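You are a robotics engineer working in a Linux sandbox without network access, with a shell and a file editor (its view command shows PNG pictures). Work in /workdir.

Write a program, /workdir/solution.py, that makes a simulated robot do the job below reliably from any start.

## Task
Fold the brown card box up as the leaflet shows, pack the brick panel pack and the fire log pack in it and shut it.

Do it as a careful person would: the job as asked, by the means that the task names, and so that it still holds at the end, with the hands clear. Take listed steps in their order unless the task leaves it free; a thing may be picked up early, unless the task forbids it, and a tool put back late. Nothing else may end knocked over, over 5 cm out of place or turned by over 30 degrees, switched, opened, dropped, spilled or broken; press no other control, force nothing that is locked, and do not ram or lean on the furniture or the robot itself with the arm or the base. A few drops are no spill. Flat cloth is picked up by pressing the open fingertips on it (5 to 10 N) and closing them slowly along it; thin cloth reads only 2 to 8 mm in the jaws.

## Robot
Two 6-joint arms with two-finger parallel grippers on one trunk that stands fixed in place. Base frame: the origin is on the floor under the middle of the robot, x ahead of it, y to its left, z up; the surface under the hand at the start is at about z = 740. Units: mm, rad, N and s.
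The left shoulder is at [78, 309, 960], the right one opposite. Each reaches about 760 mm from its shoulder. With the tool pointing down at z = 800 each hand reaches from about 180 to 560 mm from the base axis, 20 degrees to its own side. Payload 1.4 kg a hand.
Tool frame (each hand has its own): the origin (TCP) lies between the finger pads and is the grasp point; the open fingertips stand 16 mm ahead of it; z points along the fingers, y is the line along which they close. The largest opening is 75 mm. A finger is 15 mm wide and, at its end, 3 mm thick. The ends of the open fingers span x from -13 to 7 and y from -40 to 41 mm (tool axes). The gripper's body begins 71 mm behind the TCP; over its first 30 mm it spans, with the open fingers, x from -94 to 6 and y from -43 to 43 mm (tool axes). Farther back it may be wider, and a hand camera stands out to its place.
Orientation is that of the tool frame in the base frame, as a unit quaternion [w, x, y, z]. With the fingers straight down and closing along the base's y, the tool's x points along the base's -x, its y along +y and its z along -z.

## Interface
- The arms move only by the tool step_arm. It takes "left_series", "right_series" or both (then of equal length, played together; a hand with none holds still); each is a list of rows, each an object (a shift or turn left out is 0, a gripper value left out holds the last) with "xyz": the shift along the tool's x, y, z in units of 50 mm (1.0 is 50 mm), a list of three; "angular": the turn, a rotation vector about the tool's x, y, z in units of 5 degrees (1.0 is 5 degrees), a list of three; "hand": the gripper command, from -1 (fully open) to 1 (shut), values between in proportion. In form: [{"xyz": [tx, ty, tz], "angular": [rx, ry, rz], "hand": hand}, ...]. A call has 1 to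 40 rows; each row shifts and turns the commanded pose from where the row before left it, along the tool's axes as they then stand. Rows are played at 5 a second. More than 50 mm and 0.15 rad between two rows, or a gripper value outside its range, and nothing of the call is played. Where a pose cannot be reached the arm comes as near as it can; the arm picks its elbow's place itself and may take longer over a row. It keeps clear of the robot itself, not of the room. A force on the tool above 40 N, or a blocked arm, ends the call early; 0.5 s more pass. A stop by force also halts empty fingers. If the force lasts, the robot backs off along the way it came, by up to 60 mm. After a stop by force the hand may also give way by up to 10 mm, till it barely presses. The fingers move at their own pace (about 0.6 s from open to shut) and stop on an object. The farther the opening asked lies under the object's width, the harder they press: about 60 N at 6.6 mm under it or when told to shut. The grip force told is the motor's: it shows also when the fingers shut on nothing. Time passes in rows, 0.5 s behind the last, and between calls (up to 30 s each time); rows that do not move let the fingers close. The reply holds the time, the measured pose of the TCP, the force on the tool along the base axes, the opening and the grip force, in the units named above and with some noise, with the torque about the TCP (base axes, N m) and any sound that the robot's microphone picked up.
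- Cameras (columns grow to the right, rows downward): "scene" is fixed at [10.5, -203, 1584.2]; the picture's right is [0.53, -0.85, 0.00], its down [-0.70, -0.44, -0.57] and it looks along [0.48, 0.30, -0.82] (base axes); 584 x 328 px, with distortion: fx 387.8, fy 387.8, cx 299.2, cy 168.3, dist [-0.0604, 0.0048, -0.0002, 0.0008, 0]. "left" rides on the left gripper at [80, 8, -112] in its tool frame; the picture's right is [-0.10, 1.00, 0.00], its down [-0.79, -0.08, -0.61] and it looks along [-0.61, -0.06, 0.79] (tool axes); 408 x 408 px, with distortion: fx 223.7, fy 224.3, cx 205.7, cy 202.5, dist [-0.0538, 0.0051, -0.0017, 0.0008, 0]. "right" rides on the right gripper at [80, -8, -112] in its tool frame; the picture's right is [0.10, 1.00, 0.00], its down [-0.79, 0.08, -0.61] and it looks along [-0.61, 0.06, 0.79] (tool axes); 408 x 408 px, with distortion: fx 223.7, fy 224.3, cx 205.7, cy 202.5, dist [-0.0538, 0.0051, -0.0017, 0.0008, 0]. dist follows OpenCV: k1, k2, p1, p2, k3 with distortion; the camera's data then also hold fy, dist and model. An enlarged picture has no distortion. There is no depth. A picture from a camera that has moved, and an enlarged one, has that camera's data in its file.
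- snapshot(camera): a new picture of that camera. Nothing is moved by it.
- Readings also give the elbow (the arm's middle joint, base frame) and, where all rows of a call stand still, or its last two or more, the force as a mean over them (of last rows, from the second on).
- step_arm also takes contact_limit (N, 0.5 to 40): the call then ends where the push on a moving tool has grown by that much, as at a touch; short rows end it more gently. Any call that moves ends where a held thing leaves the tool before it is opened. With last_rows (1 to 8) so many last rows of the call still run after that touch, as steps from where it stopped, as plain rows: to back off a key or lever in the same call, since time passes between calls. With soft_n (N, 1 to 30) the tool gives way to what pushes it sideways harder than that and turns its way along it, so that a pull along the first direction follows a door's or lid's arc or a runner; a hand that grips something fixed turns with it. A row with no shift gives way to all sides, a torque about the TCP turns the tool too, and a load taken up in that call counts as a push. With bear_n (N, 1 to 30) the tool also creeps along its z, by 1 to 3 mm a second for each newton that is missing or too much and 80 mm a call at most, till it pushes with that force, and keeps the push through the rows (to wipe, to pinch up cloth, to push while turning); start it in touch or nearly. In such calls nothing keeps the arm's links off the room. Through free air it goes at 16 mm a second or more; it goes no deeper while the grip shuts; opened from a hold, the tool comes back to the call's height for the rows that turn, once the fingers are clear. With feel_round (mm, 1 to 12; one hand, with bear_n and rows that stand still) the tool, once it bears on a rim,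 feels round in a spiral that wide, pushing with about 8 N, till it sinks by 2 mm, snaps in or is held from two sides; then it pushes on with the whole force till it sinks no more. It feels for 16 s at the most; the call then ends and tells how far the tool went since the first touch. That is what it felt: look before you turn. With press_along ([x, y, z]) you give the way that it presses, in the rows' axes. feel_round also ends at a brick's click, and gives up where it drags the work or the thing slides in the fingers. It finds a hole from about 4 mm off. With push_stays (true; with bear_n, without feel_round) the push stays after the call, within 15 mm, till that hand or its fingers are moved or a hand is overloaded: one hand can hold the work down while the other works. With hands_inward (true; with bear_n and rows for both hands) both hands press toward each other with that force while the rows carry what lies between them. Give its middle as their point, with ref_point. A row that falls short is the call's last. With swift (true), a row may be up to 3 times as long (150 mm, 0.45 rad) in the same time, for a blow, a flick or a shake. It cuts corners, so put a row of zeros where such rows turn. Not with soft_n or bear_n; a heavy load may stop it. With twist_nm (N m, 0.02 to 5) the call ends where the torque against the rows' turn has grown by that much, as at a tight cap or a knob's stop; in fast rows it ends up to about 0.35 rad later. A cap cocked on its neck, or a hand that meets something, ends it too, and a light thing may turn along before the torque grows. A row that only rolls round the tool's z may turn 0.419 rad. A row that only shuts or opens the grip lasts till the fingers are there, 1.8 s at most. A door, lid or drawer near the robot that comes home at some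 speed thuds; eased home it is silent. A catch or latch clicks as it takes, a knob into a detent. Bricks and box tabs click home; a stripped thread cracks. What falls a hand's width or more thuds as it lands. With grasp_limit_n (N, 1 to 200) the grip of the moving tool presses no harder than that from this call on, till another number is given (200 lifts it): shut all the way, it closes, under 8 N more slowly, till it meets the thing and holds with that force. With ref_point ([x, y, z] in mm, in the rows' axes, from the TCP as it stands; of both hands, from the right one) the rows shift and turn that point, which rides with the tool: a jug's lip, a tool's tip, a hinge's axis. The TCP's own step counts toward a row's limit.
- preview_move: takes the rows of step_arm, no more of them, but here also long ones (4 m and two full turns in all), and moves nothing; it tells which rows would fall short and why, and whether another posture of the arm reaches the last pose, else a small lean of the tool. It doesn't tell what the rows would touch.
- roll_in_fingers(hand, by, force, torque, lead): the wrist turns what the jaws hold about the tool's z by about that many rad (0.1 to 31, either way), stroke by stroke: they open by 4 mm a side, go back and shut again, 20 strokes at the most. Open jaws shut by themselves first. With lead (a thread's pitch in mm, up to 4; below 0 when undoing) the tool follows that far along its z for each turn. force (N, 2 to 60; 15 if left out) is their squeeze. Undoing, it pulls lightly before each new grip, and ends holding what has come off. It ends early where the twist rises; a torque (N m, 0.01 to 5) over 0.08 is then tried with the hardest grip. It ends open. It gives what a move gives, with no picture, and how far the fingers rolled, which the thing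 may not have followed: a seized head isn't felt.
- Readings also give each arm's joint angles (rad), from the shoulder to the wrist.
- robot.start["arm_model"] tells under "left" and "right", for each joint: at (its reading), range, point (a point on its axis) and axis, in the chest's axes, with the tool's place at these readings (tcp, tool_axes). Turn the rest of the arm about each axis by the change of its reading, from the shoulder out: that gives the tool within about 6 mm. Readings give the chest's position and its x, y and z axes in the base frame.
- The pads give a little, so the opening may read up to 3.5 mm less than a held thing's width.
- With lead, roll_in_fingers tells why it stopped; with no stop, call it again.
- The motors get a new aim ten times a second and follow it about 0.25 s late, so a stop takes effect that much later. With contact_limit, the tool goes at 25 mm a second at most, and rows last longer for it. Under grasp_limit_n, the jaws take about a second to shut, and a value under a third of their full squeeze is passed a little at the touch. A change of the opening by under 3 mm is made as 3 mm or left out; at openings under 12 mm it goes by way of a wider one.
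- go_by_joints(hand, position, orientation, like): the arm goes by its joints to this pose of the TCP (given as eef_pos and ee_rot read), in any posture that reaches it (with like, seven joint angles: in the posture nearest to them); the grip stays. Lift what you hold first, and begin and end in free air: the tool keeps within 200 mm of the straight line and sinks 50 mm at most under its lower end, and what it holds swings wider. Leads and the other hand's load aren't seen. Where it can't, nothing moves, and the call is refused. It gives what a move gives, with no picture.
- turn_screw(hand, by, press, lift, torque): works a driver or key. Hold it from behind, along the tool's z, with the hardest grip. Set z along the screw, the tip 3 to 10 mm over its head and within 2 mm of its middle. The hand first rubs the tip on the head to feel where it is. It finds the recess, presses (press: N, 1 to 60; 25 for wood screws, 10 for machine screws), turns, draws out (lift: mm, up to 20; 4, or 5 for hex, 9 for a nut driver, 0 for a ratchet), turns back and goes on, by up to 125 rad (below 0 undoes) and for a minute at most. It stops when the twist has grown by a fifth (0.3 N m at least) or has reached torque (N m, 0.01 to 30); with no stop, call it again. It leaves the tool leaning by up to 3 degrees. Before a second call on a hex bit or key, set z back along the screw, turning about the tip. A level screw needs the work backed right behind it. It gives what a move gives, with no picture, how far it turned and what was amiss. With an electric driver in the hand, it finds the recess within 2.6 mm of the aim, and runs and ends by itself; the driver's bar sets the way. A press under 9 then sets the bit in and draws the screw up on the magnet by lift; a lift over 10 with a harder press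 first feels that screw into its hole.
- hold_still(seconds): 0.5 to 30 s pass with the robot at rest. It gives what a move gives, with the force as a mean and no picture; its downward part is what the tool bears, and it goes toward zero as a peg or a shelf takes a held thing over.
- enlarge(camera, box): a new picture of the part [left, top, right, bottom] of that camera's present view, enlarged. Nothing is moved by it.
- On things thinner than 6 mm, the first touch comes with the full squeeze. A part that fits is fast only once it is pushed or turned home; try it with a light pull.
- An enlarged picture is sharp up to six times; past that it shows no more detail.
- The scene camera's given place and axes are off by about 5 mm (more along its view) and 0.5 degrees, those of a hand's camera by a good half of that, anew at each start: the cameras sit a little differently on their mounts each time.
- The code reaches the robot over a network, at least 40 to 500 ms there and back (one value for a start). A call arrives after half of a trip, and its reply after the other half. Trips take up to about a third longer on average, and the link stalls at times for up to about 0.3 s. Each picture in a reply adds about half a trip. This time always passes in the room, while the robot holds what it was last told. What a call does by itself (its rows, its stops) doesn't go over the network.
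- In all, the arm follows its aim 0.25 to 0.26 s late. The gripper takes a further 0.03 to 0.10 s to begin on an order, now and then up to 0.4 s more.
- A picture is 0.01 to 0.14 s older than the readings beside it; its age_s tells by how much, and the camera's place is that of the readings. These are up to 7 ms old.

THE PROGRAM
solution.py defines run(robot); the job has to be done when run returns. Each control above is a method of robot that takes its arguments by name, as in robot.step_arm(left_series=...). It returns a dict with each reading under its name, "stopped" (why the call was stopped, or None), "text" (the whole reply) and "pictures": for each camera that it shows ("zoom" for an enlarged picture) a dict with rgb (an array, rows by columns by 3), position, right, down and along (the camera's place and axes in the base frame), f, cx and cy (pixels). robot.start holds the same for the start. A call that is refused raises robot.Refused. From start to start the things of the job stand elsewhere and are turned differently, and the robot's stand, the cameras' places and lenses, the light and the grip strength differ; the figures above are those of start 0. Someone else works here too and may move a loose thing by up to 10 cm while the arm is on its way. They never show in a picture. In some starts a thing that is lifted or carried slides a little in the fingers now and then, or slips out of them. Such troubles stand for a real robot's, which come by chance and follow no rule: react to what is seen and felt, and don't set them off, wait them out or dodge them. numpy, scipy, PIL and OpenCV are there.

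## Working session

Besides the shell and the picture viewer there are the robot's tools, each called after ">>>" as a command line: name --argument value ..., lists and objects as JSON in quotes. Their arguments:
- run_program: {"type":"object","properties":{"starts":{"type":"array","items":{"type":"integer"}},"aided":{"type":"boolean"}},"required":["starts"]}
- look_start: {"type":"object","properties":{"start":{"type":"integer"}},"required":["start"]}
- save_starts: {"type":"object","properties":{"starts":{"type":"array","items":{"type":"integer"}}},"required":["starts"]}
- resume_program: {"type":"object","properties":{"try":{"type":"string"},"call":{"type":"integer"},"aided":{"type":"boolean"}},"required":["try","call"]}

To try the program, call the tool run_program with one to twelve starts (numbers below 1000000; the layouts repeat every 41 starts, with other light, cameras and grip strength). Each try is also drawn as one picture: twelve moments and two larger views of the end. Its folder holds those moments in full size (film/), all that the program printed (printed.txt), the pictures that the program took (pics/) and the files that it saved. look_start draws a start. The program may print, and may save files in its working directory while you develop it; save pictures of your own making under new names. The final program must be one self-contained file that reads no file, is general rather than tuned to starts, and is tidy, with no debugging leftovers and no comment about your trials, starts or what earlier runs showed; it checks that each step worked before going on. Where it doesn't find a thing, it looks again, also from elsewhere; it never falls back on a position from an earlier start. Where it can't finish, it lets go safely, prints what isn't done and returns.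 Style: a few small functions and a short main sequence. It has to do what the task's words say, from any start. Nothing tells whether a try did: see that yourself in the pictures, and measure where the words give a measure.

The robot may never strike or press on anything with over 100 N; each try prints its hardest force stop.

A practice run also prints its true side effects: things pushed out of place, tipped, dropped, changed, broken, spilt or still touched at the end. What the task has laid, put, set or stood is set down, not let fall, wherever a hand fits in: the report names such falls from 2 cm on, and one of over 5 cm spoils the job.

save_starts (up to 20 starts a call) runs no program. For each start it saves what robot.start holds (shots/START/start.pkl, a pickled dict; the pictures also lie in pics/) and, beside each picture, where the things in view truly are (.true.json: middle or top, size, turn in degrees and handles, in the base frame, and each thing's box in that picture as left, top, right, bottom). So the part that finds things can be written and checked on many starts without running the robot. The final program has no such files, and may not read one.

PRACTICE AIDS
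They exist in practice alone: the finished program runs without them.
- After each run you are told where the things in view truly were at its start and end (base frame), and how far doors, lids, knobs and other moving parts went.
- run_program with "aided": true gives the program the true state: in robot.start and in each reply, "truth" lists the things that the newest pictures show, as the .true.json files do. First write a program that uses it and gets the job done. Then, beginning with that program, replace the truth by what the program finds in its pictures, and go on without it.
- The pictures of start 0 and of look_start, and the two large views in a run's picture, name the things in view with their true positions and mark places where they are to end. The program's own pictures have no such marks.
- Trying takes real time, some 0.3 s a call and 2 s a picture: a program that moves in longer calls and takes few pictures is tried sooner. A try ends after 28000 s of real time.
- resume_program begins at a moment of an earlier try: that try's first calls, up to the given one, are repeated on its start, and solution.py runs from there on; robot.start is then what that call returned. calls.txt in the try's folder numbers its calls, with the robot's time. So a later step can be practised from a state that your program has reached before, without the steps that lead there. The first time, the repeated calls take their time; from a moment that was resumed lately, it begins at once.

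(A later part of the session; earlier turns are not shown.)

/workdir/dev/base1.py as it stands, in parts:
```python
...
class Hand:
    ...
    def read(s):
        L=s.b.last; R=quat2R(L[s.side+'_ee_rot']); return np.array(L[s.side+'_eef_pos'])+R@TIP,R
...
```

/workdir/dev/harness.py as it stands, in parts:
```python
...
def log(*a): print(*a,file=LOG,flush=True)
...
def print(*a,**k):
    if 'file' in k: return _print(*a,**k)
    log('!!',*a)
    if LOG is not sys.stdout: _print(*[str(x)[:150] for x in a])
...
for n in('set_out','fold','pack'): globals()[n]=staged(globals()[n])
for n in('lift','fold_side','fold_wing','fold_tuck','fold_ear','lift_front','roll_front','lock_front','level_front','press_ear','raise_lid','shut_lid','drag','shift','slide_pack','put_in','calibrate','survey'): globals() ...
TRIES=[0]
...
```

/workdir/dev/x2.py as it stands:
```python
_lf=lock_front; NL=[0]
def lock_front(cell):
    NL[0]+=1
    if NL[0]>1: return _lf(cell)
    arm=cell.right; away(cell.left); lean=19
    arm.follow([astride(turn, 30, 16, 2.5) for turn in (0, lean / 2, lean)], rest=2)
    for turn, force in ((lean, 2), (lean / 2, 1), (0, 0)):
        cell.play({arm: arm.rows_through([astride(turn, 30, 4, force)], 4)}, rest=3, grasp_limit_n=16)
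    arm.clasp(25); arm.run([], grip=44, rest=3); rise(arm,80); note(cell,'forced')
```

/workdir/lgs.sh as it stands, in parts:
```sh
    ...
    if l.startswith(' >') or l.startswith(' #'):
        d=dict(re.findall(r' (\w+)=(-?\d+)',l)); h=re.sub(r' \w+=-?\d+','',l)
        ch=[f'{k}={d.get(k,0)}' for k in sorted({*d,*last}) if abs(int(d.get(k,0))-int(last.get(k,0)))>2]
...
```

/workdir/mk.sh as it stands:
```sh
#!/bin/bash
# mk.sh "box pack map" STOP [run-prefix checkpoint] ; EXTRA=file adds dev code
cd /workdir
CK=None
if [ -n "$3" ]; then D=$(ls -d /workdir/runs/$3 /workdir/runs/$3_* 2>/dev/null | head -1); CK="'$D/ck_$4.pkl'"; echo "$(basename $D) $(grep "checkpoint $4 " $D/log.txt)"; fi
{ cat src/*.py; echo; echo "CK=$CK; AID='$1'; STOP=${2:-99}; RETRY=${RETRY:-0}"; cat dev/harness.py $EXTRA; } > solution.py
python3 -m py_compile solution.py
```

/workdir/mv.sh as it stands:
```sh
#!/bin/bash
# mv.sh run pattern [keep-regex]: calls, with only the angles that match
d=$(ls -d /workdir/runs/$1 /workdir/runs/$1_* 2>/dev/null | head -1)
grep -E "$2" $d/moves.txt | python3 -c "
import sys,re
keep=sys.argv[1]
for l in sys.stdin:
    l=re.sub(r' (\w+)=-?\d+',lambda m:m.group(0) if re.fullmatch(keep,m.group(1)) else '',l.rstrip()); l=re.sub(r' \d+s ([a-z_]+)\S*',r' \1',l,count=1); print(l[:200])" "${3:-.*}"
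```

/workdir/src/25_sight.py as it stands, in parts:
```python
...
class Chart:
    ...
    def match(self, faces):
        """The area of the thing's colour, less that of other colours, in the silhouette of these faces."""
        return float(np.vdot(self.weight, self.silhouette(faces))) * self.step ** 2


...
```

>>> resume_program --try "069_start6" --call 468 --aided true

```text
start 6: the program ran to its end; ended at 1123 s after 48 calls; force stops 0; side effects: none; picture: runs/071_start6/film.png
truly, at the start (base frame, mm): brown card box middle [344.0, -49.0, 741.0], turned -55.0 degrees; brick panel pack middle [658.0, -84.0, 748.0], turned 74.0 degrees; brown card box inside top [346.0, -48.0, 743.0], turned -55.0 degrees; fire log pack middle [428.0, -237.0, 748.0], turned 141.0 degrees; brass tie rod middle [505.0, -309.0, 836.0], turned 90.0 degrees; brown card box right front ear middle [330.0, -184.0, 741.0], turned to -0.0 degrees (shut 90.0, open 0.0); brown card box inner wall middle [224.0, -134.0, 741.0], turned to -0.0 degrees (shut 90.0, open 0.0); brown card box wall top middle [248.0, -117.0, 741.0], turned to -0.0 degrees (shut 90.0, open 0.0); brown card box right side middle [403.0, -132.0, 741.0], turned to -0.0 degrees (shut 90.0, open 0.0); brown card box front wall middle [271.0, -101.0, 741.0], turned to -0.0 degrees (shut 90.0, open 0.0); brown card box right back ear middle [476.0, -80.0, 741.0], turned to 0.0 degrees (shut 90.0, open 0.0); brown card box left front ear middle [212.0, -18.0, 741.0], turned to -0.0 degrees (shut 90.0, open 0.0); stair tread middle [482.0, -420.0, 773.0], turned 96.0 degrees; brown card box back wall middle [418.0, 3.0, 741.0], turned to -0.0 degrees (shut 90.0, open 0.0); brown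 card box left side middle [285.0, 35.0, 741.0], turned to -0.0 degrees (shut 90.0, open 0.0); stair tread middle [603.0, -307.0, 773.0], turned 84.0 degrees
truly, at the end (base frame, mm): brown card box middle [362.0, -72.0, 742.0], turned 1.0 degrees; brick panel pack middle [314.0, -381.0, 748.0], turned 32.0 degrees; brown card box inside top [362.0, -70.0, 743.0], turned 1.0 degrees; fire log pack middle [326.0, -482.0, 748.0], turned 96.0 degrees; brown card box wall top middle [362.0, -133.0, 792.0], turned to 91.0 degrees (shut 90.0, open 0.0); brown card box front wall middle [362.0, -136.0, 767.0], turned to 89.4 degrees (shut 90.0, open 0.0); brown card box inner wall middle [362.0, -129.0, 767.0], turned to 88.2 degrees (shut 90.0, open 0.0); brass tie rod middle [505.0, -309.0, 836.0], turned 90.0 degrees; brown card box left side middle [285.0, -73.0, 767.0], turned to 89.3 degrees (shut 90.0, open 0.0); brown card box lid flap middle [359.0, 182.0, 742.0], turned to 0.0 degrees (shut 90.0, open 0.0); brown card box left lid wing middle [269.0, 104.0, 742.0], turned to 0.1 degrees (shut 90.0, open 0.0); brown card box lid middle [360.0, 102.0, 742.0], turned to 0.1 degrees (shut 90.0, open 0.0); brown card box left back ear middle [313.0, -10.0, 767.0], turned to 86.1 degrees (shut 90.0, open 0.0); brown card box right side middle [439.0, -71.0, 767.0], turned to 89.3 degrees (shut 90.0, open 0.0); brown card box right lid wing middle [451.0, 106.0, 742.0], turned to 0.1 degrees (shut 90.0, open 0.0); brown card box back wall middle [361.0, 18.0, 742.0], turned to -0.1 degrees (shut 90.0, open 0.0)
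truly, parts that move: brown card box right front ear turns from 90 (shut) to 0 (open) degrees: -0 at the start, -20.9 to 150.2 on the way, 89.6 at the end; brown card box inner wall turns from 90 (shut) to 0 (open) degrees: -0 at the start, -0 to 106.7 on the way, 88.2 at the end; brown card box wall top turns from 90 (shut) to 0 (open) degrees: -0 at the start, -0 to 98.4 on the way, 91 at the end; brown card box right side turns from 90 (shut) to 0 (open) degrees: -0 at the start, -0 to 143.8 on the way, 89.3 at the end; brown card box front wall turns from 90 (shut) to 0 (open) degrees: -0 at the start, -0 to 90.8 on the way, 89.4 at the end; brown card box right back ear turns from 90 (shut) to 0 (open) degrees: 0 at the start, -20.9 to 135.4 on the way, 79.8 at the end; brown card box left front ear turns from 90 (shut) to 0 (open) degrees: -0 at the start, -24.6 to 150.1 on the way, 89.6 at the end; brown card box back wall turns from 90 (shut) to 0 (open) degrees: -0 at the start, -1.6 to 1.6 on the way, -0.1 at the end
```

```bash
cd /workdir && sed -i 's/astride(turn, 30, 4, force)/astride(turn, 30, 6.5, force)/; s/arm.clasp(25); //' dev/x2.py; RETRY=3 EXTRA=dev/x2.py ./mk.sh "" 9 069_start6 8
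```

```text
069_start6 == checkpoint 8 call 468 1020s
```

>>> resume_program --try "069_start6" --call 468 --aided true

```text
start 6: the program ran to its end; ended at 1174 s after 74 calls; force stops 0; side effects: none; picture: runs/072_start6/film.png
truly, at the start (base frame, mm): brown card box middle [344.0, -49.0, 741.0], turned -55.0 degrees; brick panel pack middle [658.0, -84.0, 748.0], turned 74.0 degrees; brown card box inside top [346.0, -48.0, 743.0], turned -55.0 degrees; fire log pack middle [428.0, -237.0, 748.0], turned 141.0 degrees; brass tie rod middle [505.0, -309.0, 836.0], turned 90.0 degrees; brown card box right front ear middle [330.0, -184.0, 741.0], turned to -0.0 degrees (shut 90.0, open 0.0); brown card box inner wall middle [224.0, -134.0, 741.0], turned to -0.0 degrees (shut 90.0, open 0.0); brown card box wall top middle [248.0, -117.0, 741.0], turned to -0.0 degrees (shut 90.0, open 0.0); brown card box right side middle [403.0, -132.0, 741.0], turned to -0.0 degrees (shut 90.0, open 0.0); brown card box front wall middle [271.0, -101.0, 741.0], turned to -0.0 degrees (shut 90.0, open 0.0); brown card box right back ear middle [476.0, -80.0, 741.0], turned to 0.0 degrees (shut 90.0, open 0.0); brown card box left front ear middle [212.0, -18.0, 741.0], turned to -0.0 degrees (shut 90.0, open 0.0); stair tread middle [482.0, -420.0, 773.0], turned 96.0 degrees; brown card box back wall middle [418.0, 3.0, 741.0], turned to -0.0 degrees (shut 90.0, open 0.0); brown card box left side middle [285.0, 35.0, 741.0], turned to -0.0 degrees (shut 90.0, open 0.0); stair tread middle [603.0, -307.0, 773.0], turned 84.0 degrees
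truly, at the end (base frame, mm): brown card box middle [362.0, -70.0, 742.0], turned 2.0 degrees; brick panel pack middle [314.0, -381.0, 748.0], turned 32.0 degrees; brown card box inside top [362.0, -69.0, 743.0], turned 2.0 degrees; fire log pack middle [326.0, -482.0, 748.0], turned 96.0 degrees; brown card box wall top middle [365.0, -131.0, 793.0], turned to 80.3 degrees (shut 90.0, open 0.0); brown card box inner wall middle [365.0, -128.0, 768.0], turned to 98.8 degrees (shut 90.0, open 0.0); brown card box front wall middle [365.0, -135.0, 767.0], turned to 89.5 degrees (shut 90.0, open 0.0); brass tie rod middle [505.0, -309.0, 836.0], turned 90.0 degrees; brown card box left side middle [285.0, -74.0, 767.0], turned to 88.9 degrees (shut 90.0, open 0.0); brown card box lid flap middle [352.0, 183.0, 742.0], turned to 0.0 degrees (shut 90.0, open 0.0); brown card box left lid wing middle [264.0, 103.0, 742.0], turned to 0.1 degrees (shut 90.0, open 0.0); brown card box lid middle [355.0, 104.0, 742.0], turned to 0.0 degrees (shut 90.0, open 0.0); brown card box left back ear middle [311.0, -10.0, 768.0], turned to 85.8 degrees (shut 90.0, open 0.0); brown card box right side middle [439.0, -67.0, 767.0], turned to 88.9 degrees (shut 90.0, open 0.0); brown card box right lid wing middle [446.0, 110.0, 742.0], turned to 0.1 degrees (shut 90.0, open 0.0); brown card box right back ear middle [408.0, -3.0, 768.0], turned to 79.6 degrees (shut 90.0, open 0.0)
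truly, parts that move: brown card box right front ear turns from 90 (shut) to 0 (open) degrees: -0 at the start, -0 to 96.7 on the way, 89.6 at the end; brown card box inner wall turns from 90 (shut) to 0 (open) degrees: -0 at the start, -0 to 100.9 on the way, 98.8 at the end; brown card box wall top turns from 90 (shut) to 0 (open) degrees: -0 at the start, -0 to 98.4 on the way, 80.3 at the end; brown card box right side turns from 90 (shut) to 0 (open) degrees: -0 at the start, -0 to 90.6 on the way, 88.9 at the end; brown card box front wall turns from 90 (shut) to 0 (open) degrees: -0 at the start, -0 to 90.7 on the way, 89.5 at the end; brown card box right back ear turns from 90 (shut) to 0 (open) degrees: 0 at the start, 0 to 80 on the way, 79.6 at the end; brown card box left front ear turns from 90 (shut) to 0 (open) degrees: -0 at the start, -0 to 96.3 on the way, 89.6 at the end; brown card box back wall turns from 90 (shut) to 0 (open) degrees: -0 at the start, -0.1 to 1 on the way, -0.1 at the end
```

```bash
cd /workdir && ./mv.sh 072_start6 'roll_front|lock_front' 'front|top|inner' | grep -v 'travel\|settle\|rise\| L\[' | cut -c1-115 | tail -n +12 | head -48
```

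```text
#488 lock_front R[-55.3 12.1 19.] e[2.2 0.1 -0.2] w37.4 box(360,-71;91) front=89 inner=59 top=97
#489 lock_front R[-55.3 10.4 21.2] e[6.9 -1.6 0.4] w30.6 box(361,-71;92 tilt1) front=90 inner=72 top=89
#490 lock_front R[-56.5 9.7 23.] e[3.4 -2.3 0.7] w22.0 box(361,-72;92 tilt1) front=90 inner=81 top=83
#491 lock_front R[-58.3 11.5 23.3] e[-0.9 -0.5 -0.3] w16.0 box(360,-73;91) front=89 inner=91 top=78 stopped in row 
#493 lock_front R[-57.9 12.4 22.9] e[-0.5 0.4 -0.7] w44.1 box(361,-75;91) front=87 inner=69 top=76
#509 go R[-88.2 12.4 54.6] e[-3.2 0.4 -0.2] w75.0 box(362,-72;92) front=52 inner=51 top=57
#514 raise_curled_front R[-58.8 14.9 59.1] e[4.2 2.9 4.4] w75.0 box(362,-72;92) front=58 inner=51 top=57
#515 raise_curled_front R[-50.4 14.9 61.7] e[4.8 2.9 1.9] w75.0 box(362,-72;92) front=70 inner=51 top=57
#516 raise_curled_front R[-46.7 14.9 62.2] e[3.2 2.9 2.1] w66.3 box(362,-71;92) front=82 inner=51 top=57
#517 raise_curled_front R[-42.7 15.1 58.6] e[1.4 3.1 2.8] w54.7 box(362,-71;92) front=91 inner=51 top=56
#518 raise_curled_front R[-44.2 15.1 44.5] e[0.9 3.1 -3.1] w46.7 box(362,-71;92) front=89 inner=51 top=56
#519 roll_front R[-50.7 14.7 43.4] e[-2.1 2.7 -3.9] w49.8 box(362,-71;92) front=76 inner=52 top=58
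#520 roll_front R[-49.4 16. 30.3] e[-0.7 4. -9.4] w49.8 box(362,-71;92) front=80 inner=62 top=62
#521 roll_front R[-48.5 16.4 27.1] e[1.4 4.4 -6.] w44.3 box(362,-71;92) front=82 inner=76 top=54
#522 roll_front R[-54.5 15.6 17.8] e[-2.3 3.6 -9.8] w37.4 box(362,-71;92) front=87 inner=79 top=68 stopped in row 3
#524 roll_front R[-65.3 16.6 10.8] e[-10.9 4.6 -14.] w35.1 box(362,-71;92) front=89 inner=82 top=83
#525 roll_front R[-62.7 16.6 11.6] e[-6.5 4.6 -11.7] w29.3 box(362,-72;92) front=89 inner=83 top=83
#526 roll_front R[-55.9 14.1 20.3] e[1.3 2.1 -2.8] w32.5 box(362,-72;92) front=88 inner=71 top=79
#529 lock_front R[-55.7 14.3 11.1] e[2.7 2.3 -3.] w39.5 box(361,-69;93) front=90 inner=76 top=79
#530 lock_front R[-60.5 12.4 10.9] e[3.5 0.4 -7.3] w28.1 box(363,-68;93 tilt1) front=90 inner=97 top=73
#531 lock_front R[-62.4 12.8 13.1] e[-1. 0.8 -6.4] w20.1 box(363,-68;92) front=90 inner=101 top=78 stopped in row 5
#533 lock_front R[-59.6 12.2 17.3] e[-1. 0.1 -3.3] w14.4 box(362,-71;92) front=90 inner=99 top=80 heard: click, cli
#534 lock_front R[-59.2 10.1 20.3] e[-0.6 -1.9 -0.3] w14.4 box(362,-70;92) front=90 inner=99 top=80
#535 lock_front R[-59. 9.6 20.3] e[-0.3 -2.4 -0.3] w44.5 box(362,-70;92) front=90 inner=99 top=80
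```

```bash
cd /workdir && RETRY=12 ./mk.sh "" 99; cat > sm.sh <<'EOF'
#!/bin/bash
# sm.sh run-number: what went wrong, per start
for d in /workdir/runs/$1_start*; do r=$(basename $d); python3 - $d <<'PY'
import sys,re,collections
L=open(sys.argv[1]+'/log.txt').read().split('\n'); n=collections.Counter(); bad=[]
for l in L:
    m=re.match(r' > (.*?) #(\d+)',l)
    if m: n[m.group(1).strip()]+=1; at=m.group(2)
    if l.startswith('!!') or 'Failed:' in l or 'Error' in l: bad.append(f'#{at} '+l[:110])
    if ' False ' in l: bad.append(f'#{at} '+' '.join(l.split()[:5]))
    if re.match(r'  #\d+',l) and 'click' not in l: bad.append(re.sub(r' \w+=-?\d+','',l)[:230])
rep={k:v for k,v in n.items() if v>{'calibrate':2,'shift':3}.get(k,1)}
end=[l for l in L if l.startswith((' > DONE',' > end'))]
print(sys.argv[1][14:],re.sub(r' (LFE|RFE|LS|RS|LBE|RBE|front|inner)=(8[5-9]|9[0-5])','',end[0]) if end else 'NO END','\n   repeats',rep,*['\n   '+b for b in bad[:8]])
PY
done
EOF
chmod +x sm.sh
```

```text
(no output)
```

>>> run_program --starts '[17,4,5,7,9,10]' --aided true

```text
start 17: the program ran to its end; ended at 1729 s after 814 calls; force stops 0; side effects: none; picture: runs/073_start17/film.png
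truly, at the start (base frame, mm): brown card box middle [424.0, -33.0, 741.0], turned -100.0 degrees; brick panel pack middle [516.0, -281.0, 748.0], turned -49.0 degrees; brown card box inside top [425.0, -33.0, 743.0], turned -100.0 degrees; fire log pack middle [617.0, -241.0, 748.0], turned 31.0 degrees; brown card box left front ear middle [353.0, 83.0, 741.0], turned to -0.0 degrees (shut 90.0, open 0.0); stair tread middle [582.0, -470.0, 773.0], turned 96.0 degrees; brown card box left side middle [441.0, 67.0, 741.0], turned to -0.0 degrees (shut 90.0, open 0.0); brass tie rod middle [605.0, -359.0, 836.0], turned 90.0 degrees; stair tread middle [583.0, -793.0, 773.0], turned -94.0 degrees
truly, at the end (base frame, mm): brown card box inside top [370.0, -70.0, 743.0], turned 0.0 degrees; brown card box wall top middle [370.0, -133.0, 793.0], turned to 90.4 degrees (shut 90.0, open 0.0); brown card box lid middle [370.0, -65.0, 789.0], turned to 95.4 degrees (shut 90.0, open 0.0); brown card box front wall middle [370.0, -136.0, 767.0], turned to 89.4 degrees (shut 90.0, open 0.0); brown card box inner wall middle [370.0, -129.0, 767.0], turned to 88.8 degrees (shut 90.0, open 0.0); brown card box lid flap middle [370.0, -124.0, 765.0], turned to 84.2 degrees (shut 90.0, open 0.0); brown card box left lid wing middle [300.0, -66.0, 770.0], turned to 95.7 degrees (shut 90.0, open 0.0); brown card box left side middle [294.0, -72.0, 767.0], turned to 89.8 degrees (shut 90.0, open 0.0); brown card box right side middle [447.0, -72.0, 767.0], turned to 89.8 degrees (shut 90.0, open 0.0); brown card box back wall middle [370.0, -7.0, 767.0], turned to 87.8 degrees (shut 90.0, open 0.0); brass tie rod middle [605.0, -359.0, 836.0], turned 90.0 degrees
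truly, parts that move: brown card box left front ear turns from 90 (shut) to 0 (open) degrees: -0 at the start, -28.4 to 150.4 on the way, 89.6 at the end; brown card box left side turns from 90 (shut) to 0 (open) degrees: -0 at the start, -0 to 147 on the way, 89.8 at the end; brown card box right front ear turns from 90 (shut) to 0 (open) degrees: -0 at the start, -25.7 to 150.2 on the way, 89.6 at the end; brown card box right side turns from 90 (shut) to 0 (open) degrees: -0 at the start, -0 to 145.5 on the way, 89.8 at the end; brown card box front wall turns from 90 (shut) to 0 (open) degrees: -0 at the start, -0.1 to 90.6 on the way, 89.4 at the end; brown card box wall top turns from 90 (shut) to 0 (open) degrees: -0 at the start, -0 to 98.1 on the way, 90.4 at the end; brown card box inner wall turns from 90 (shut) to 0 (open) degrees: -0 at the start, -0 to 108.7 on the way, 88.8 at the end; brown card box right back ear turns from 90 (shut) to 0 (open) degrees: 0 at the start, -25.6 to 159.4 on the way, 89.5 at the end

start 4: the program ran to its end; ended at 330 s after 176 calls; force stops 0; side effects: none; picture: runs/073_start4/film.png
truly, at the start (base frame, mm): brown card box middle [333.0, 20.0, 741.0], turned -105.0 degrees; brick panel pack middle [416.0, -205.0, 748.0], turned -81.0 degrees; brown card box inside top [335.0, 19.0, 743.0], turned -105.0 degrees; fire log pack middle [683.0, -135.0, 748.0], turned -118.0 degrees; brass tie rod middle [505.0, -259.0, 836.0], turned 90.0 degrees; brown card box left side middle [359.0, 118.0, 741.0], turned to -0.0 degrees (shut 90.0, open 0.0); brown card box left front ear middle [272.0, 141.0, 741.0], turned to -0.0 degrees (shut 90.0, open 0.0); brown card box front wall middle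 [246.0, 43.0, 741.0], turned to -0.0 degrees (shut 90.0, open 0.0); brown card box wall top middle [218.0, 50.0, 741.0], turned to -0.0 degrees (shut 90.0, open 0.0); brown card box right back ear middle [393.0, -102.0, 741.0], turned to 0.0 degrees (shut 90.0, open 0.0); brown card box left back ear middle [446.0, 95.0, 741.0], turned to 0.0 degrees (shut 90.0, open 0.0); brown card box inner wall middle [191.0, 58.0, 741.0], turned to -0.0 degrees (shut 90.0, open 0.0); brown card box right lid wing middle [481.0, -114.0, 741.0], turned to 0.0 degrees (shut 90.0, open 0.0); brown card box back wall middle [420.0, -3.0, 741.0], turned to -0.0 degrees (shut 90.0, open 0.0); brown card box right side middle [307.0, -79.0, 741.0], turned to -0.0 degrees (shut 90.0, open 0.0); brown card box right front ear middle [220.0, -56.0, 741.0], turned to -0.0 degrees (shut 90.0, open 0.0)
truly, at the end (base frame, mm): brown card box middle [295.0, 48.0, 742.0], turned -115.0 degrees; brick panel pack middle [323.0, -431.0, 748.0], turned -122.0 degrees; brown card box inside top [296.0, 48.0, 743.0], turned -115.0 degrees; fire log pack middle [323.0, -326.0, 748.0], turned -161.0 degrees; brown card box left side middle [339.0, 141.0, 742.0], turned to -0.0 degrees (shut 90.0, open 0.0); brown card box right side middle [251.0, -44.0, 742.0], turned to -0.0 degrees (shut 90.0, open 0.0); brown card box left front ear middle [257.0, 179.0, 742.0], turned to 0.0 degrees (shut 90.0, open 0.0); brown card box right back ear middle [332.0, -82.0, 742.0], turned to 0.0 degrees (shut 90.0, open 0.0); brown card box left back ear middle [419.0, 102.0, 742.0], turned to 0.0 degrees (shut 90.0, open 0.0); brown card box right front ear middle [170.0, -5.0, 741.0], turned to 0.0 degrees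 (shut 90.0, open 0.0); brown card box front wall middle [214.0, 87.0, 742.0], turned to 0.0 degrees (shut 90.0, open 0.0); brown card box back wall middle [376.0, 10.0, 742.0], turned to -0.0 degrees (shut 90.0, open 0.0); brown card box wall top middle [188.0, 99.0, 742.0], turned to -0.0 degrees (shut 90.0, open 0.0); brown card box inner wall middle [162.0, 112.0, 742.0], turned to -0.0 degrees (shut 90.0, open 0.0); brown card box right lid wing middle [416.0, -110.0, 741.0], turned to 0.0 degrees (shut 90.0, open 0.0); brown card box left lid wing middle [494.0, 54.0, 742.0], turned to 0.0 degrees (shut 90.0, open 0.0)
truly, parts that move: brown card box left side turns from 90 (shut) to 0 (open) degrees: -0 at the start, -0 to -0 on the way, -0 at the end; brown card box left front ear turns from 90 (shut) to 0 (open) degrees: -0 at the start, -0 to -0 on the way, 0 at the end; brown card box front wall turns from 90 (shut) to 0 (open) degrees: -0 at the start, -0 to -0 on the way, 0 at the end; brown card box wall top turns from 90 (shut) to 0 (open) degrees: -0 at the start, -0 to -0 on the way, -0 at the end; brown card box right back ear turns from 90 (shut) to 0 (open) degrees: 0 at the start, 0 to 0 on the way, 0 at the end; brown card box left back ear turns from 90 (shut) to 0 (open) degrees: 0 at the start, 0 to 0 on the way, 0 at the end; brown card box inner wall turns from 90 (shut) to 0 (open) degrees: -0 at the start, -0 to -0 on the way, -0 at the end; brown card box right lid wing turns from 90 (shut) to 0 (open) degrees: 0 at the start, 0 to 0 on the way, 0 at the end
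the right arm cannot reach [ 692. -139.  769.]
there is no way to fetch the fire log pack

start 5: the program ran to its end; ended at 1618 s after 805 calls; force stops 0; side effects: none; picture: runs/073_start5/film.png
truly, at the start (base frame, mm): brown card box middle [456.0, 98.0, 741.0], turned -100.0 degrees; brick panel pack middle [545.0, -227.0, 748.0], turned -37.0 degrees; brown card box inside top [458.0, 98.0, 743.0], turned -100.0 degrees; fire log pack middle [644.0, -159.0, 748.0], turned 82.0 degrees; stair tread middle [532.0, -420.0, 773.0], turned 96.0 degrees; brass tie rod middle [555.0, -309.0, 836.0], turned 90.0 degrees; stair tread middle [533.0, -743.0, 773.0], turned -94.0 degrees; stair tread middle [596.0, -418.0, 773.0], turned 95.0 degrees; brown card box left front ear middle [385.0, 214.0, 741.0], turned to -0.0 degrees (shut 90.0, open 0.0); stair floor board middle [625.0, -580.0, 771.0], turned -90.0 degrees; stair tread middle [600.0, -738.0, 773.0], turned -86.0 degrees; brown card box left side middle [473.0, 199.0, 741.0], turned to -0.0 degrees (shut 90.0, open 0.0); stair tread middle [661.0, -421.0, 773.0], turned 90.0 degrees; stair tread middle [660.0, -740.0, 773.0], turned -93.0 degrees; stair tread middle [653.0, -307.0, 773.0], turned 84.0 degrees; brown card box inner wall middle [311.0, 123.0, 741.0], turned to -0.0 degrees (shut 90.0, open 0.0)
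truly, at the end (base frame, mm): brown card box wall top middle [375.0, -134.0, 793.0], turned to 90.5 degrees (shut 90.0, open 0.0); brown card box lid middle [375.0, -66.0, 789.0], turned to 95.3 degrees (shut 90.0, open 0.0); brown card box front wall middle [375.0, -138.0, 767.0], turned to 89.4 degrees (shut 90.0, open 0.0); brown card box inner wall middle [375.0, -130.0, 767.0], turned to 88.7 degrees (shut 90.0, open 0.0); brown card box lid flap middle [375.0, -126.0, 765.0], turned to 84.4 degrees (shut 90.0, open 0.0); brown card box left lid wing middle [303.0, -68.0, 770.0], turned to 89.9 degrees (shut 90.0, open 0.0); brown card box left side middle [299.0, -73.0, 767.0], turned to 89.8 degrees (shut 90.0, open 0.0); brown card box right side middle [452.0, -73.0, 767.0], turned to 90.2 degrees (shut 90.0, open 0.0); brown card box back wall middle [375.0, -8.0, 767.0], turned to 87.7 degrees (shut 90.0, open 0.0); brass tie rod middle [555.0, -309.0, 836.0], turned 90.0 degrees
truly, parts that move: brown card box left front ear turns from 90 (shut) to 0 (open) degrees: -0 at the start, -21.7 to 150.1 on the way, 89.6 at the end; brown card box left side turns from 90 (shut) to 0 (open) degrees: -0 at the start, -0 to 144 on the way, 89.8 at the end; brown card box inner wall turns from 90 (shut) to 0 (open) degrees: -0 at the start, -0 to 100.3 on the way, 88.7 at the end; brown card box right front ear turns from 90 (shut) to 0 (open) degrees: -0 at the start, -21.6 to 149.4 on the way, 89.6 at the end; brown card box right side turns from 90 (shut) to 0 (open) degrees: -0 at the start, -0 to 144 on the way, 90.2 at the end; brown card box right back ear turns from 90 (shut) to 0 (open) degrees: 0 at the start, -21.6 to 158.5 on the way, 89.5 at the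 end; brown card box front wall turns from 90 (shut) to 0 (open) degrees: -0 at the start, -0 to 90.7 on the way, 89.4 at the end; brown card box wall top turns from 90 (shut) to 0 (open) degrees: -0 at the start, -0 to 98.4 on the way, 90.5 at the end

start 7: the program ran to its end; ended at 1870 s after 836 calls; force stops 0; side effects: none; picture: runs/073_start7/film.png
truly, at the start (base frame, mm): brown card box middle [485.0, 147.0, 741.0], turned -74.0 degrees; brick panel pack middle [544.0, -110.0, 748.0], turned 139.0 degrees; brown card box inside top [487.0, 147.0, 743.0], turned -74.0 degrees; fire log pack middle [366.0, -96.0, 748.0], turned 127.0 degrees; stair tread middle [482.0, -370.0, 773.0], turned 96.0 degrees; brass tie rod middle [505.0, -259.0, 836.0], turned 90.0 degrees; stair tread middle [483.0, -693.0, 773.0], turned -94.0 degrees; stair tread middle [546.0, -368.0, 773.0], turned 95.0 degrees; stair floor board middle [575.0, -530.0, 771.0], turned -90.0 degrees; stair tread middle [550.0, -688.0, 773.0], turned -86.0 degrees; stair tread middle [611.0, -371.0, 773.0], turned 90.0 degrees; stair tread middle [610.0, -690.0, 773.0], turned -93.0 degrees; stair tread middle [603.0, -257.0, 773.0], turned 84.0 degrees; brown card box left front ear middle [370.0, 219.0, 741.0], turned to -0.0 degrees (shut 90.0, open 0.0); stair tread middle [674.0, -368.0, 773.0], turned 89.0 degrees; brown card box left side middle [457.0, 245.0, 741.0], turned to -0.0 degrees (shut 90.0, open 0.0)
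truly, at the end (base frame, mm): brown card box wall top middle [373.0, -91.0, 793.0], turned to 90.1 degrees (shut 90.0, open 0.0); brass tie rod middle [505.0, -259.0, 836.0], turned 90.0 degrees; brown card box front wall middle [373.0, -94.0, 767.0], turned to 89.4 degrees (shut 90.0, open 0.0); brown card box inner wall middle [373.0, -87.0, 767.0], turned to 89.1 degrees (shut 90.0, open 0.0); brown card box lid flap middle [374.0, -82.0, 765.0], turned to 84.3 degrees (shut 90.0, open 0.0); brown card box lid middle [375.0, -23.0, 789.0], turned to 95.4 degrees (shut 90.0, open 0.0); brown card box left lid wing middle [303.0, -23.0, 770.0], turned to 91.2 degrees (shut 90.0, open 0.0); brown card box left side middle [298.0, -28.0, 767.0], turned to 89.8 degrees (shut 90.0, open 0.0); brown card box back wall middle [377.0, 35.0, 767.0], turned to 87.8 degrees (shut 90.0, open 0.0); brown card box right side middle [451.0, -32.0, 767.0], turned to 89.8 degrees (shut 90.0, open 0.0); stair tread middle [482.0, -370.0, 773.0], turned 96.0 degrees; stair tread middle [603.0, -257.0, 773.0], turned 84.0 degrees; stair tread middle [546.0, -368.0, 773.0], turned 95.0 degrees
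truly, parts that move: brown card box left front ear turns from 90 (shut) to 0 (open) degrees: -0 at the start, -21.7 to 150.2 on the way, 89.6 at the end; brown card box left side turns from 90 (shut) to 0 (open) degrees: -0 at the start, -0 to 144 on the way, 89.8 at the end; brown card box inner wall turns from 90 (shut) to 0 (open) degrees: -0 at the start, -0 to 110.4 on the way, 89.1 at the end; brown card box wall top turns from 90 (shut) to 0 (open) degrees: -0 at the start, -0.1 to 98 on the way, 90.1 at the end; brown card box front wall turns from 90 (shut) to 0 (open) degrees: -0 at the start, -0 to 90.6 on the way, 89.4 at the end; brown card box right front ear turns from 90 (shut) to 0 (open) degrees: -0 at the start, -26.3 to 150.3 on the way, 89.6 at the end; brown card box right side turns from 90 (shut) to 0 (open) degrees: -0 at the start, -0 to 145.7 on the way, 89.8 at the end; brown card box left back ear turns from 90 (shut) to 0 (open) degrees: 0 at the start, -21.6 to 163.4 on the way, 89.7 at the end

start 9: the program ran to its end; ended at 1678 s after 878 calls; force stops 0; side effects: none; picture: runs/073_start9/film.png
truly, at the start (base frame, mm): brown card box middle [381.0, 49.0, 741.0], turned -50.0 degrees; brick panel pack middle [590.0, -63.0, 748.0], turned 35.0 degrees; brown card box inside top [383.0, 50.0, 743.0], turned -50.0 degrees; fire log pack middle [463.0, -139.0, 748.0], turned 76.0 degrees; brown card box left side middle [316.0, 128.0, 741.0], turned to -0.0 degrees (shut 90.0, open 0.0); stair tread middle [434.0, -642.0, 773.0], turned -94.0 degrees; brown card box left front ear middle [247.0, 70.0, 741.0], turned to -0.0 degrees (shut 90.0, open 0.0); brown card box left back ear middle [384.0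, 185.0, 741.0], turned to 0.0 degrees (shut 90.0, open 0.0); brown card box front wall middle [312.0, -8.0, 741.0], turned to -0.0 degrees (shut 90.0, open 0.0); brown card box back wall middle [450.0, 107.0, 741.0], turned to -0.0 degrees (shut 90.0, open 0.0); stair tread middle [500.0, -638.0, 773.0], turned -85.0 degrees; brown card box wall top middle [290.0, -27.0, 741.0], turned to -0.0 degrees (shut 90.0, open 0.0); brown card box left lid wing middle [459.0, 233.0, 741.0], turned to 0.0 degrees (shut 90.0, open 0.0); stair floor board middle [525.0, -480.0, 771.0], turned -90.0 degrees; brown card box inner wall middle [268.0, -45.0, 741.0], turned to -0.0 degrees (shut 90.0, open 0.0); stair tread middle [433.0, -320.0, 773.0], turned 96.0 degrees
truly, at the end (base frame, mm): brass tie rod middle [455.0, -208.0, 836.0], turned 90.0 degrees; brown card box wall top middle [362.0, -31.0, 792.0], turned to 90.7 degrees (shut 90.0, open 0.0); brown card box front wall middle [362.0, -34.0, 767.0], turned to 89.4 degrees (shut 90.0, open 0.0); brown card box inner wall middle [362.0, -27.0, 767.0], turned to 88.5 degrees (shut 90.0, open 0.0); brown card box lid flap middle [362.0, -22.0, 765.0], turned to 84.2 degrees (shut 90.0, open 0.0); brown card box lid middle [362.0, 37.0, 789.0], turned to 95.5 degrees (shut 90.0, open 0.0); brown card box left lid wing middle [290.0, 35.0, 770.0], turned to 89.9 degrees (shut 90.0, open 0.0); brown card box left side middle [285.0, 30.0, 767.0], turned to 89.8 degrees (shut 90.0, open 0.0); brown card box back wall middle [362.0, 95.0, 767.0], turned to 87.7 degrees (shut 90.0, open 0.0); brown card box right side middle [439.0, 31.0, 767.0], turned to 89.8 degrees (shut 90.0, open 0.0); stair tread middle [433.0,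 -320.0, 773.0], turned 96.0 degrees; stair tread middle [553.0, -207.0, 773.0], turned 84.0 degrees; stair tread middle [496.0, -318.0, 773.0], turned 95.0 degrees
truly, parts that move: brown card box left side turns from 90 (shut) to 0 (open) degrees: -0 at the start, -0 to 146 on the way, 89.8 at the end; brown card box left front ear turns from 90 (shut) to 0 (open) degrees: -0 at the start, -27.2 to 149.8 on the way, 89.6 at the end; brown card box left back ear turns from 90 (shut) to 0 (open) degrees: 0 at the start, -27.1 to 161.3 on the way, 89.6 at the end; brown card box front wall turns from 90 (shut) to 0 (open) degrees: -0 at the start, -0.1 to 90.6 on the way, 89.4 at the end; brown card box back wall turns from 90 (shut) to 0 (open) degrees: -0 at the start, -1.1 to 90.7 on the way, 87.7 at the end; brown card box wall top turns from 90 (shut) to 0 (open) degrees: -0 at the start, -0 to 97.9 on the way, 90.7 at the end; brown card box left lid wing turns from 90 (shut) to 0 (open) degrees: 0 at the start, 0 to 153.1 on the way, 89.9 at the end; brown card box inner wall turns from 90 (shut) to 0 (open) degrees: -0 at the start, -0 to 109.7 on the way, 88.5 at the end
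a move was stopped: out of reach
the right arm cannot reach [492.  61. 783.]

start 10: the program ran to its end; ended at 1679 s after 900 calls; force stops 0; side effects: none; picture: runs/073_start10/film.png
truly, at the start (base frame, mm): brown card box middle [478.0, 138.0, 741.0], turned -99.0 degrees; brick panel pack middle [414.0, -50.0, 748.0], turned 78.0 degrees; brown card box inside top [480.0, 137.0, 743.0], turned -99.0 degrees; fire log pack middle [710.0, -89.0, 748.0], turned -140.0 degrees; stair tread middle [533.0, -320.0, 773.0], turned 96.0 degrees; brown card box left front ear middle [406.0, 253.0, 741.0], turned to -0.0 degrees (shut 90.0, open 0.0); brass tie rod middle [555.0, -208.0, 836.0], turned 90.0 degrees; stair tread middle [534.0, -642.0, 773.0], turned -94.0 degrees; brown card box inner wall middle [333.0, 162.0, 741.0], turned to -0.0 degrees (shut 90.0, open 0.0); stair tread middle [596.0, -318.0, 773.0], turned 95.0 degrees; brown card box wall top middle [361.0, 157.0, 741.0], turned to -0.0 degrees (shut 90.0, open 0.0); brown card box left side middle [495.0, 239.0, 741.0], turned to -0.0 degrees (shut 90.0, open 0.0); stair floor board middle [625.0, -480.0, 771.0], turned -90.0 degrees; brown card box front wall middle [390.0, 152.0, 741.0], turned to -0.0 degrees (shut 90.0, open 0.0); stair tread middle [600.0, -638.0, 773.0], turned -85.0 degrees
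truly, at the end (base frame, mm): brown card box wall top middle [369.0, -35.0, 793.0], turned to 90.4 degrees (shut 90.0, open 0.0); brown card box front wall middle [369.0, -39.0, 767.0], turned to 89.4 degrees (shut 90.0, open 0.0); brown card box lid flap middle [369.0, -27.0, 769.0], turned to 86.1 degrees (shut 90.0, open 0.0); brown card box inner wall middle [369.0, -31.0, 767.0], turned to 88.8 degrees (shut 90.0, open 0.0); brown card box lid middle [367.0, 33.0, 791.0], turned to 93.6 degrees (shut 90.0, open 0.0); brown card box left lid wing middle [296.0, 28.0, 772.0], turned to 93.7 degrees (shut 90.0, open 0.0); brown card box left side middle [290.0, 23.0, 767.0], turned to 89.5 degrees (shut 90.0, open 0.0); brass tie rod middle [555.0, -208.0, 836.0], turned 90.0 degrees; brown card box back wall middle [365.0, 91.0, 767.0], turned to 87.6 degrees (shut 90.0, open 0.0); brown card box right side middle [444.0, 28.0, 767.0], turned to 89.5 degrees (shut 90.0, open 0.0); stair tread middle [533.0, -320.0, 773.0], turned 96.0 degrees
truly, parts that move: brown card box left front ear turns from 90 (shut) to 0 (open) degrees: -0 at the start, -27.9 to 149.8 on the way, 89.6 at the end; brown card box inner wall turns from 90 (shut) to 0 (open) degrees: -0 at the start, -0 to 108.6 on the way, 88.8 at the end; brown card box wall top turns from 90 (shut) to 0 (open) degrees: -0 at the start, -0 to 98.5 on the way, 90.4 at the end; brown card box left side turns from 90 (shut) to 0 (open) degrees: -0 at the start, -0 to 146.5 on the way, 89.5 at the end; brown card box front wall turns from 90 (shut) to 0 (open) degrees: -0 at the start, -0.1 to 90.7 on the way, 89.4 at the end; brown card box right front ear turns from 90 (shut) to 0 (open) degrees: -0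 at the start, -22.2 to 150 on the way, 89.6 at the end; brown card box right side turns from 90 (shut) to 0 (open) degrees: -0 at the start, -0 to 144.2 on the way, 89.5 at the end; brown card box right back ear turns from 90 (shut) to 0 (open) degrees: 0 at the start, -22.1 to 154.5 on the way, 89.4 at the end
the right arm cannot reach [502.  39. 777.]
```

```bash
cd /workdir && ./sm.sh 073
```

```text
073_start10  > DONE #900 box(367,26;92) back=88 LW=94 lid=94 RW=91 top=90 tuck=86 
   repeats {'shift': 4, 'fold_wing right': 2} 
   #605 !! the right arm cannot reach [502.  39. 777.]
073_start17  > DONE #814 box(370,-72;90) back=88 LW=96 lid=95 RW=89 top=90 tuck=84 
   repeats {'shift': 4}
073_start4  > end #168 box(295,48;-25)  
   repeats {'survey': 2, 'slide_pack fire log pack': 3} 
   #99 !! the right arm cannot reach [ 692. -139.  769.] 
   #108 !! there is no way to fetch the fire log pack 
   #108 pack v12 fire False 0.06 
     #168 317s hold<drag<bring R[0.4 -112. 5.6] e[0.4 -2. 2.2] w0.0 right hand out of reach, approached as far as the arm can: row 2 (row 2: the arm would meet the robot's body; short by 3.0 mm and 0.0 rad) 
   #168 <run_path>.Failed: a move was stopped: out of reach
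073_start5  > DONE #805 box(375,-73;90) back=88 LW=90 lid=95 RW=90 top=90 tuck=84 
   repeats {'slide_pack brick panel pack': 2, 'drag': 2} 
   #87 pack v8 bric False 0.13
073_start7  > DONE #836 box(375,-30;89) back=88 LW=91 lid=95 RW=90 top=90 tuck=84 
   repeats {'drag': 2}
073_start9  > DONE #878 box(362,30;90) back=88 LW=90 lid=96 RW=89 top=91 tuck=84 
   repeats {'drag': 2, 'roll_front': 2, 'fold_wing right': 2} 
     #482 919s hold<hold_floor<roll_front L[12.6 33.4 2.] e[6.6 1.3 -2.] w0.0 left hand out of reach, approached as far as the arm can: row 4 (row 4: the arm would meet the robot's body; short by 6.0 mm and 0.017 rad) 
   #482 !! a move was stopped: out of reach 
   #630 !! the right arm cannot reach [492.  61. 783.]
```

```bash
cd /workdir; ls; wc -l src/*.py; cat mk.sh
```

```text
__pycache__
dev
dry.sh
drys.sh
geo0.py
lg.sh
lgs.sh
lifts.sh
mk.sh
mv.sh
off.sh
pics
runs
shots
sm.sh
solution.py
src
src_old1
src_old2
start0
   57 src/00_head.py
   71 src/05_model.py
   31 src/08_hand.py
  219 src/10_arm.py
   71 src/20_cell.py
  199 src/25_sight.py
  104 src/28_moves.py
  126 src/30_calib.py
  199 src/40_packs.py
  348 src/50_fold.py
   87 src/90_main.py
 1512 total
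#!/bin/bash
# mk.sh "box pack map" STOP [run-prefix checkpoint] ; EXTRA=file adds dev code
cd /workdir
CK=None
if [ -n "$3" ]; then D=$(ls -d /workdir/runs/$3 /workdir/runs/$3_* 2>/dev/null | head -1); CK="'$D/ck_$4.pkl'"; echo "$(basename $D) $(grep "checkpoint $4 " $D/log.txt)"; fi
{ cat src/*.py; echo; echo "CK=$CK; AID='$1'; STOP=${2:-99}; RETRY=${RETRY:-0}"; cat dev/harness.py $EXTRA; } > solution.py
python3 -m py_compile solution.py
```

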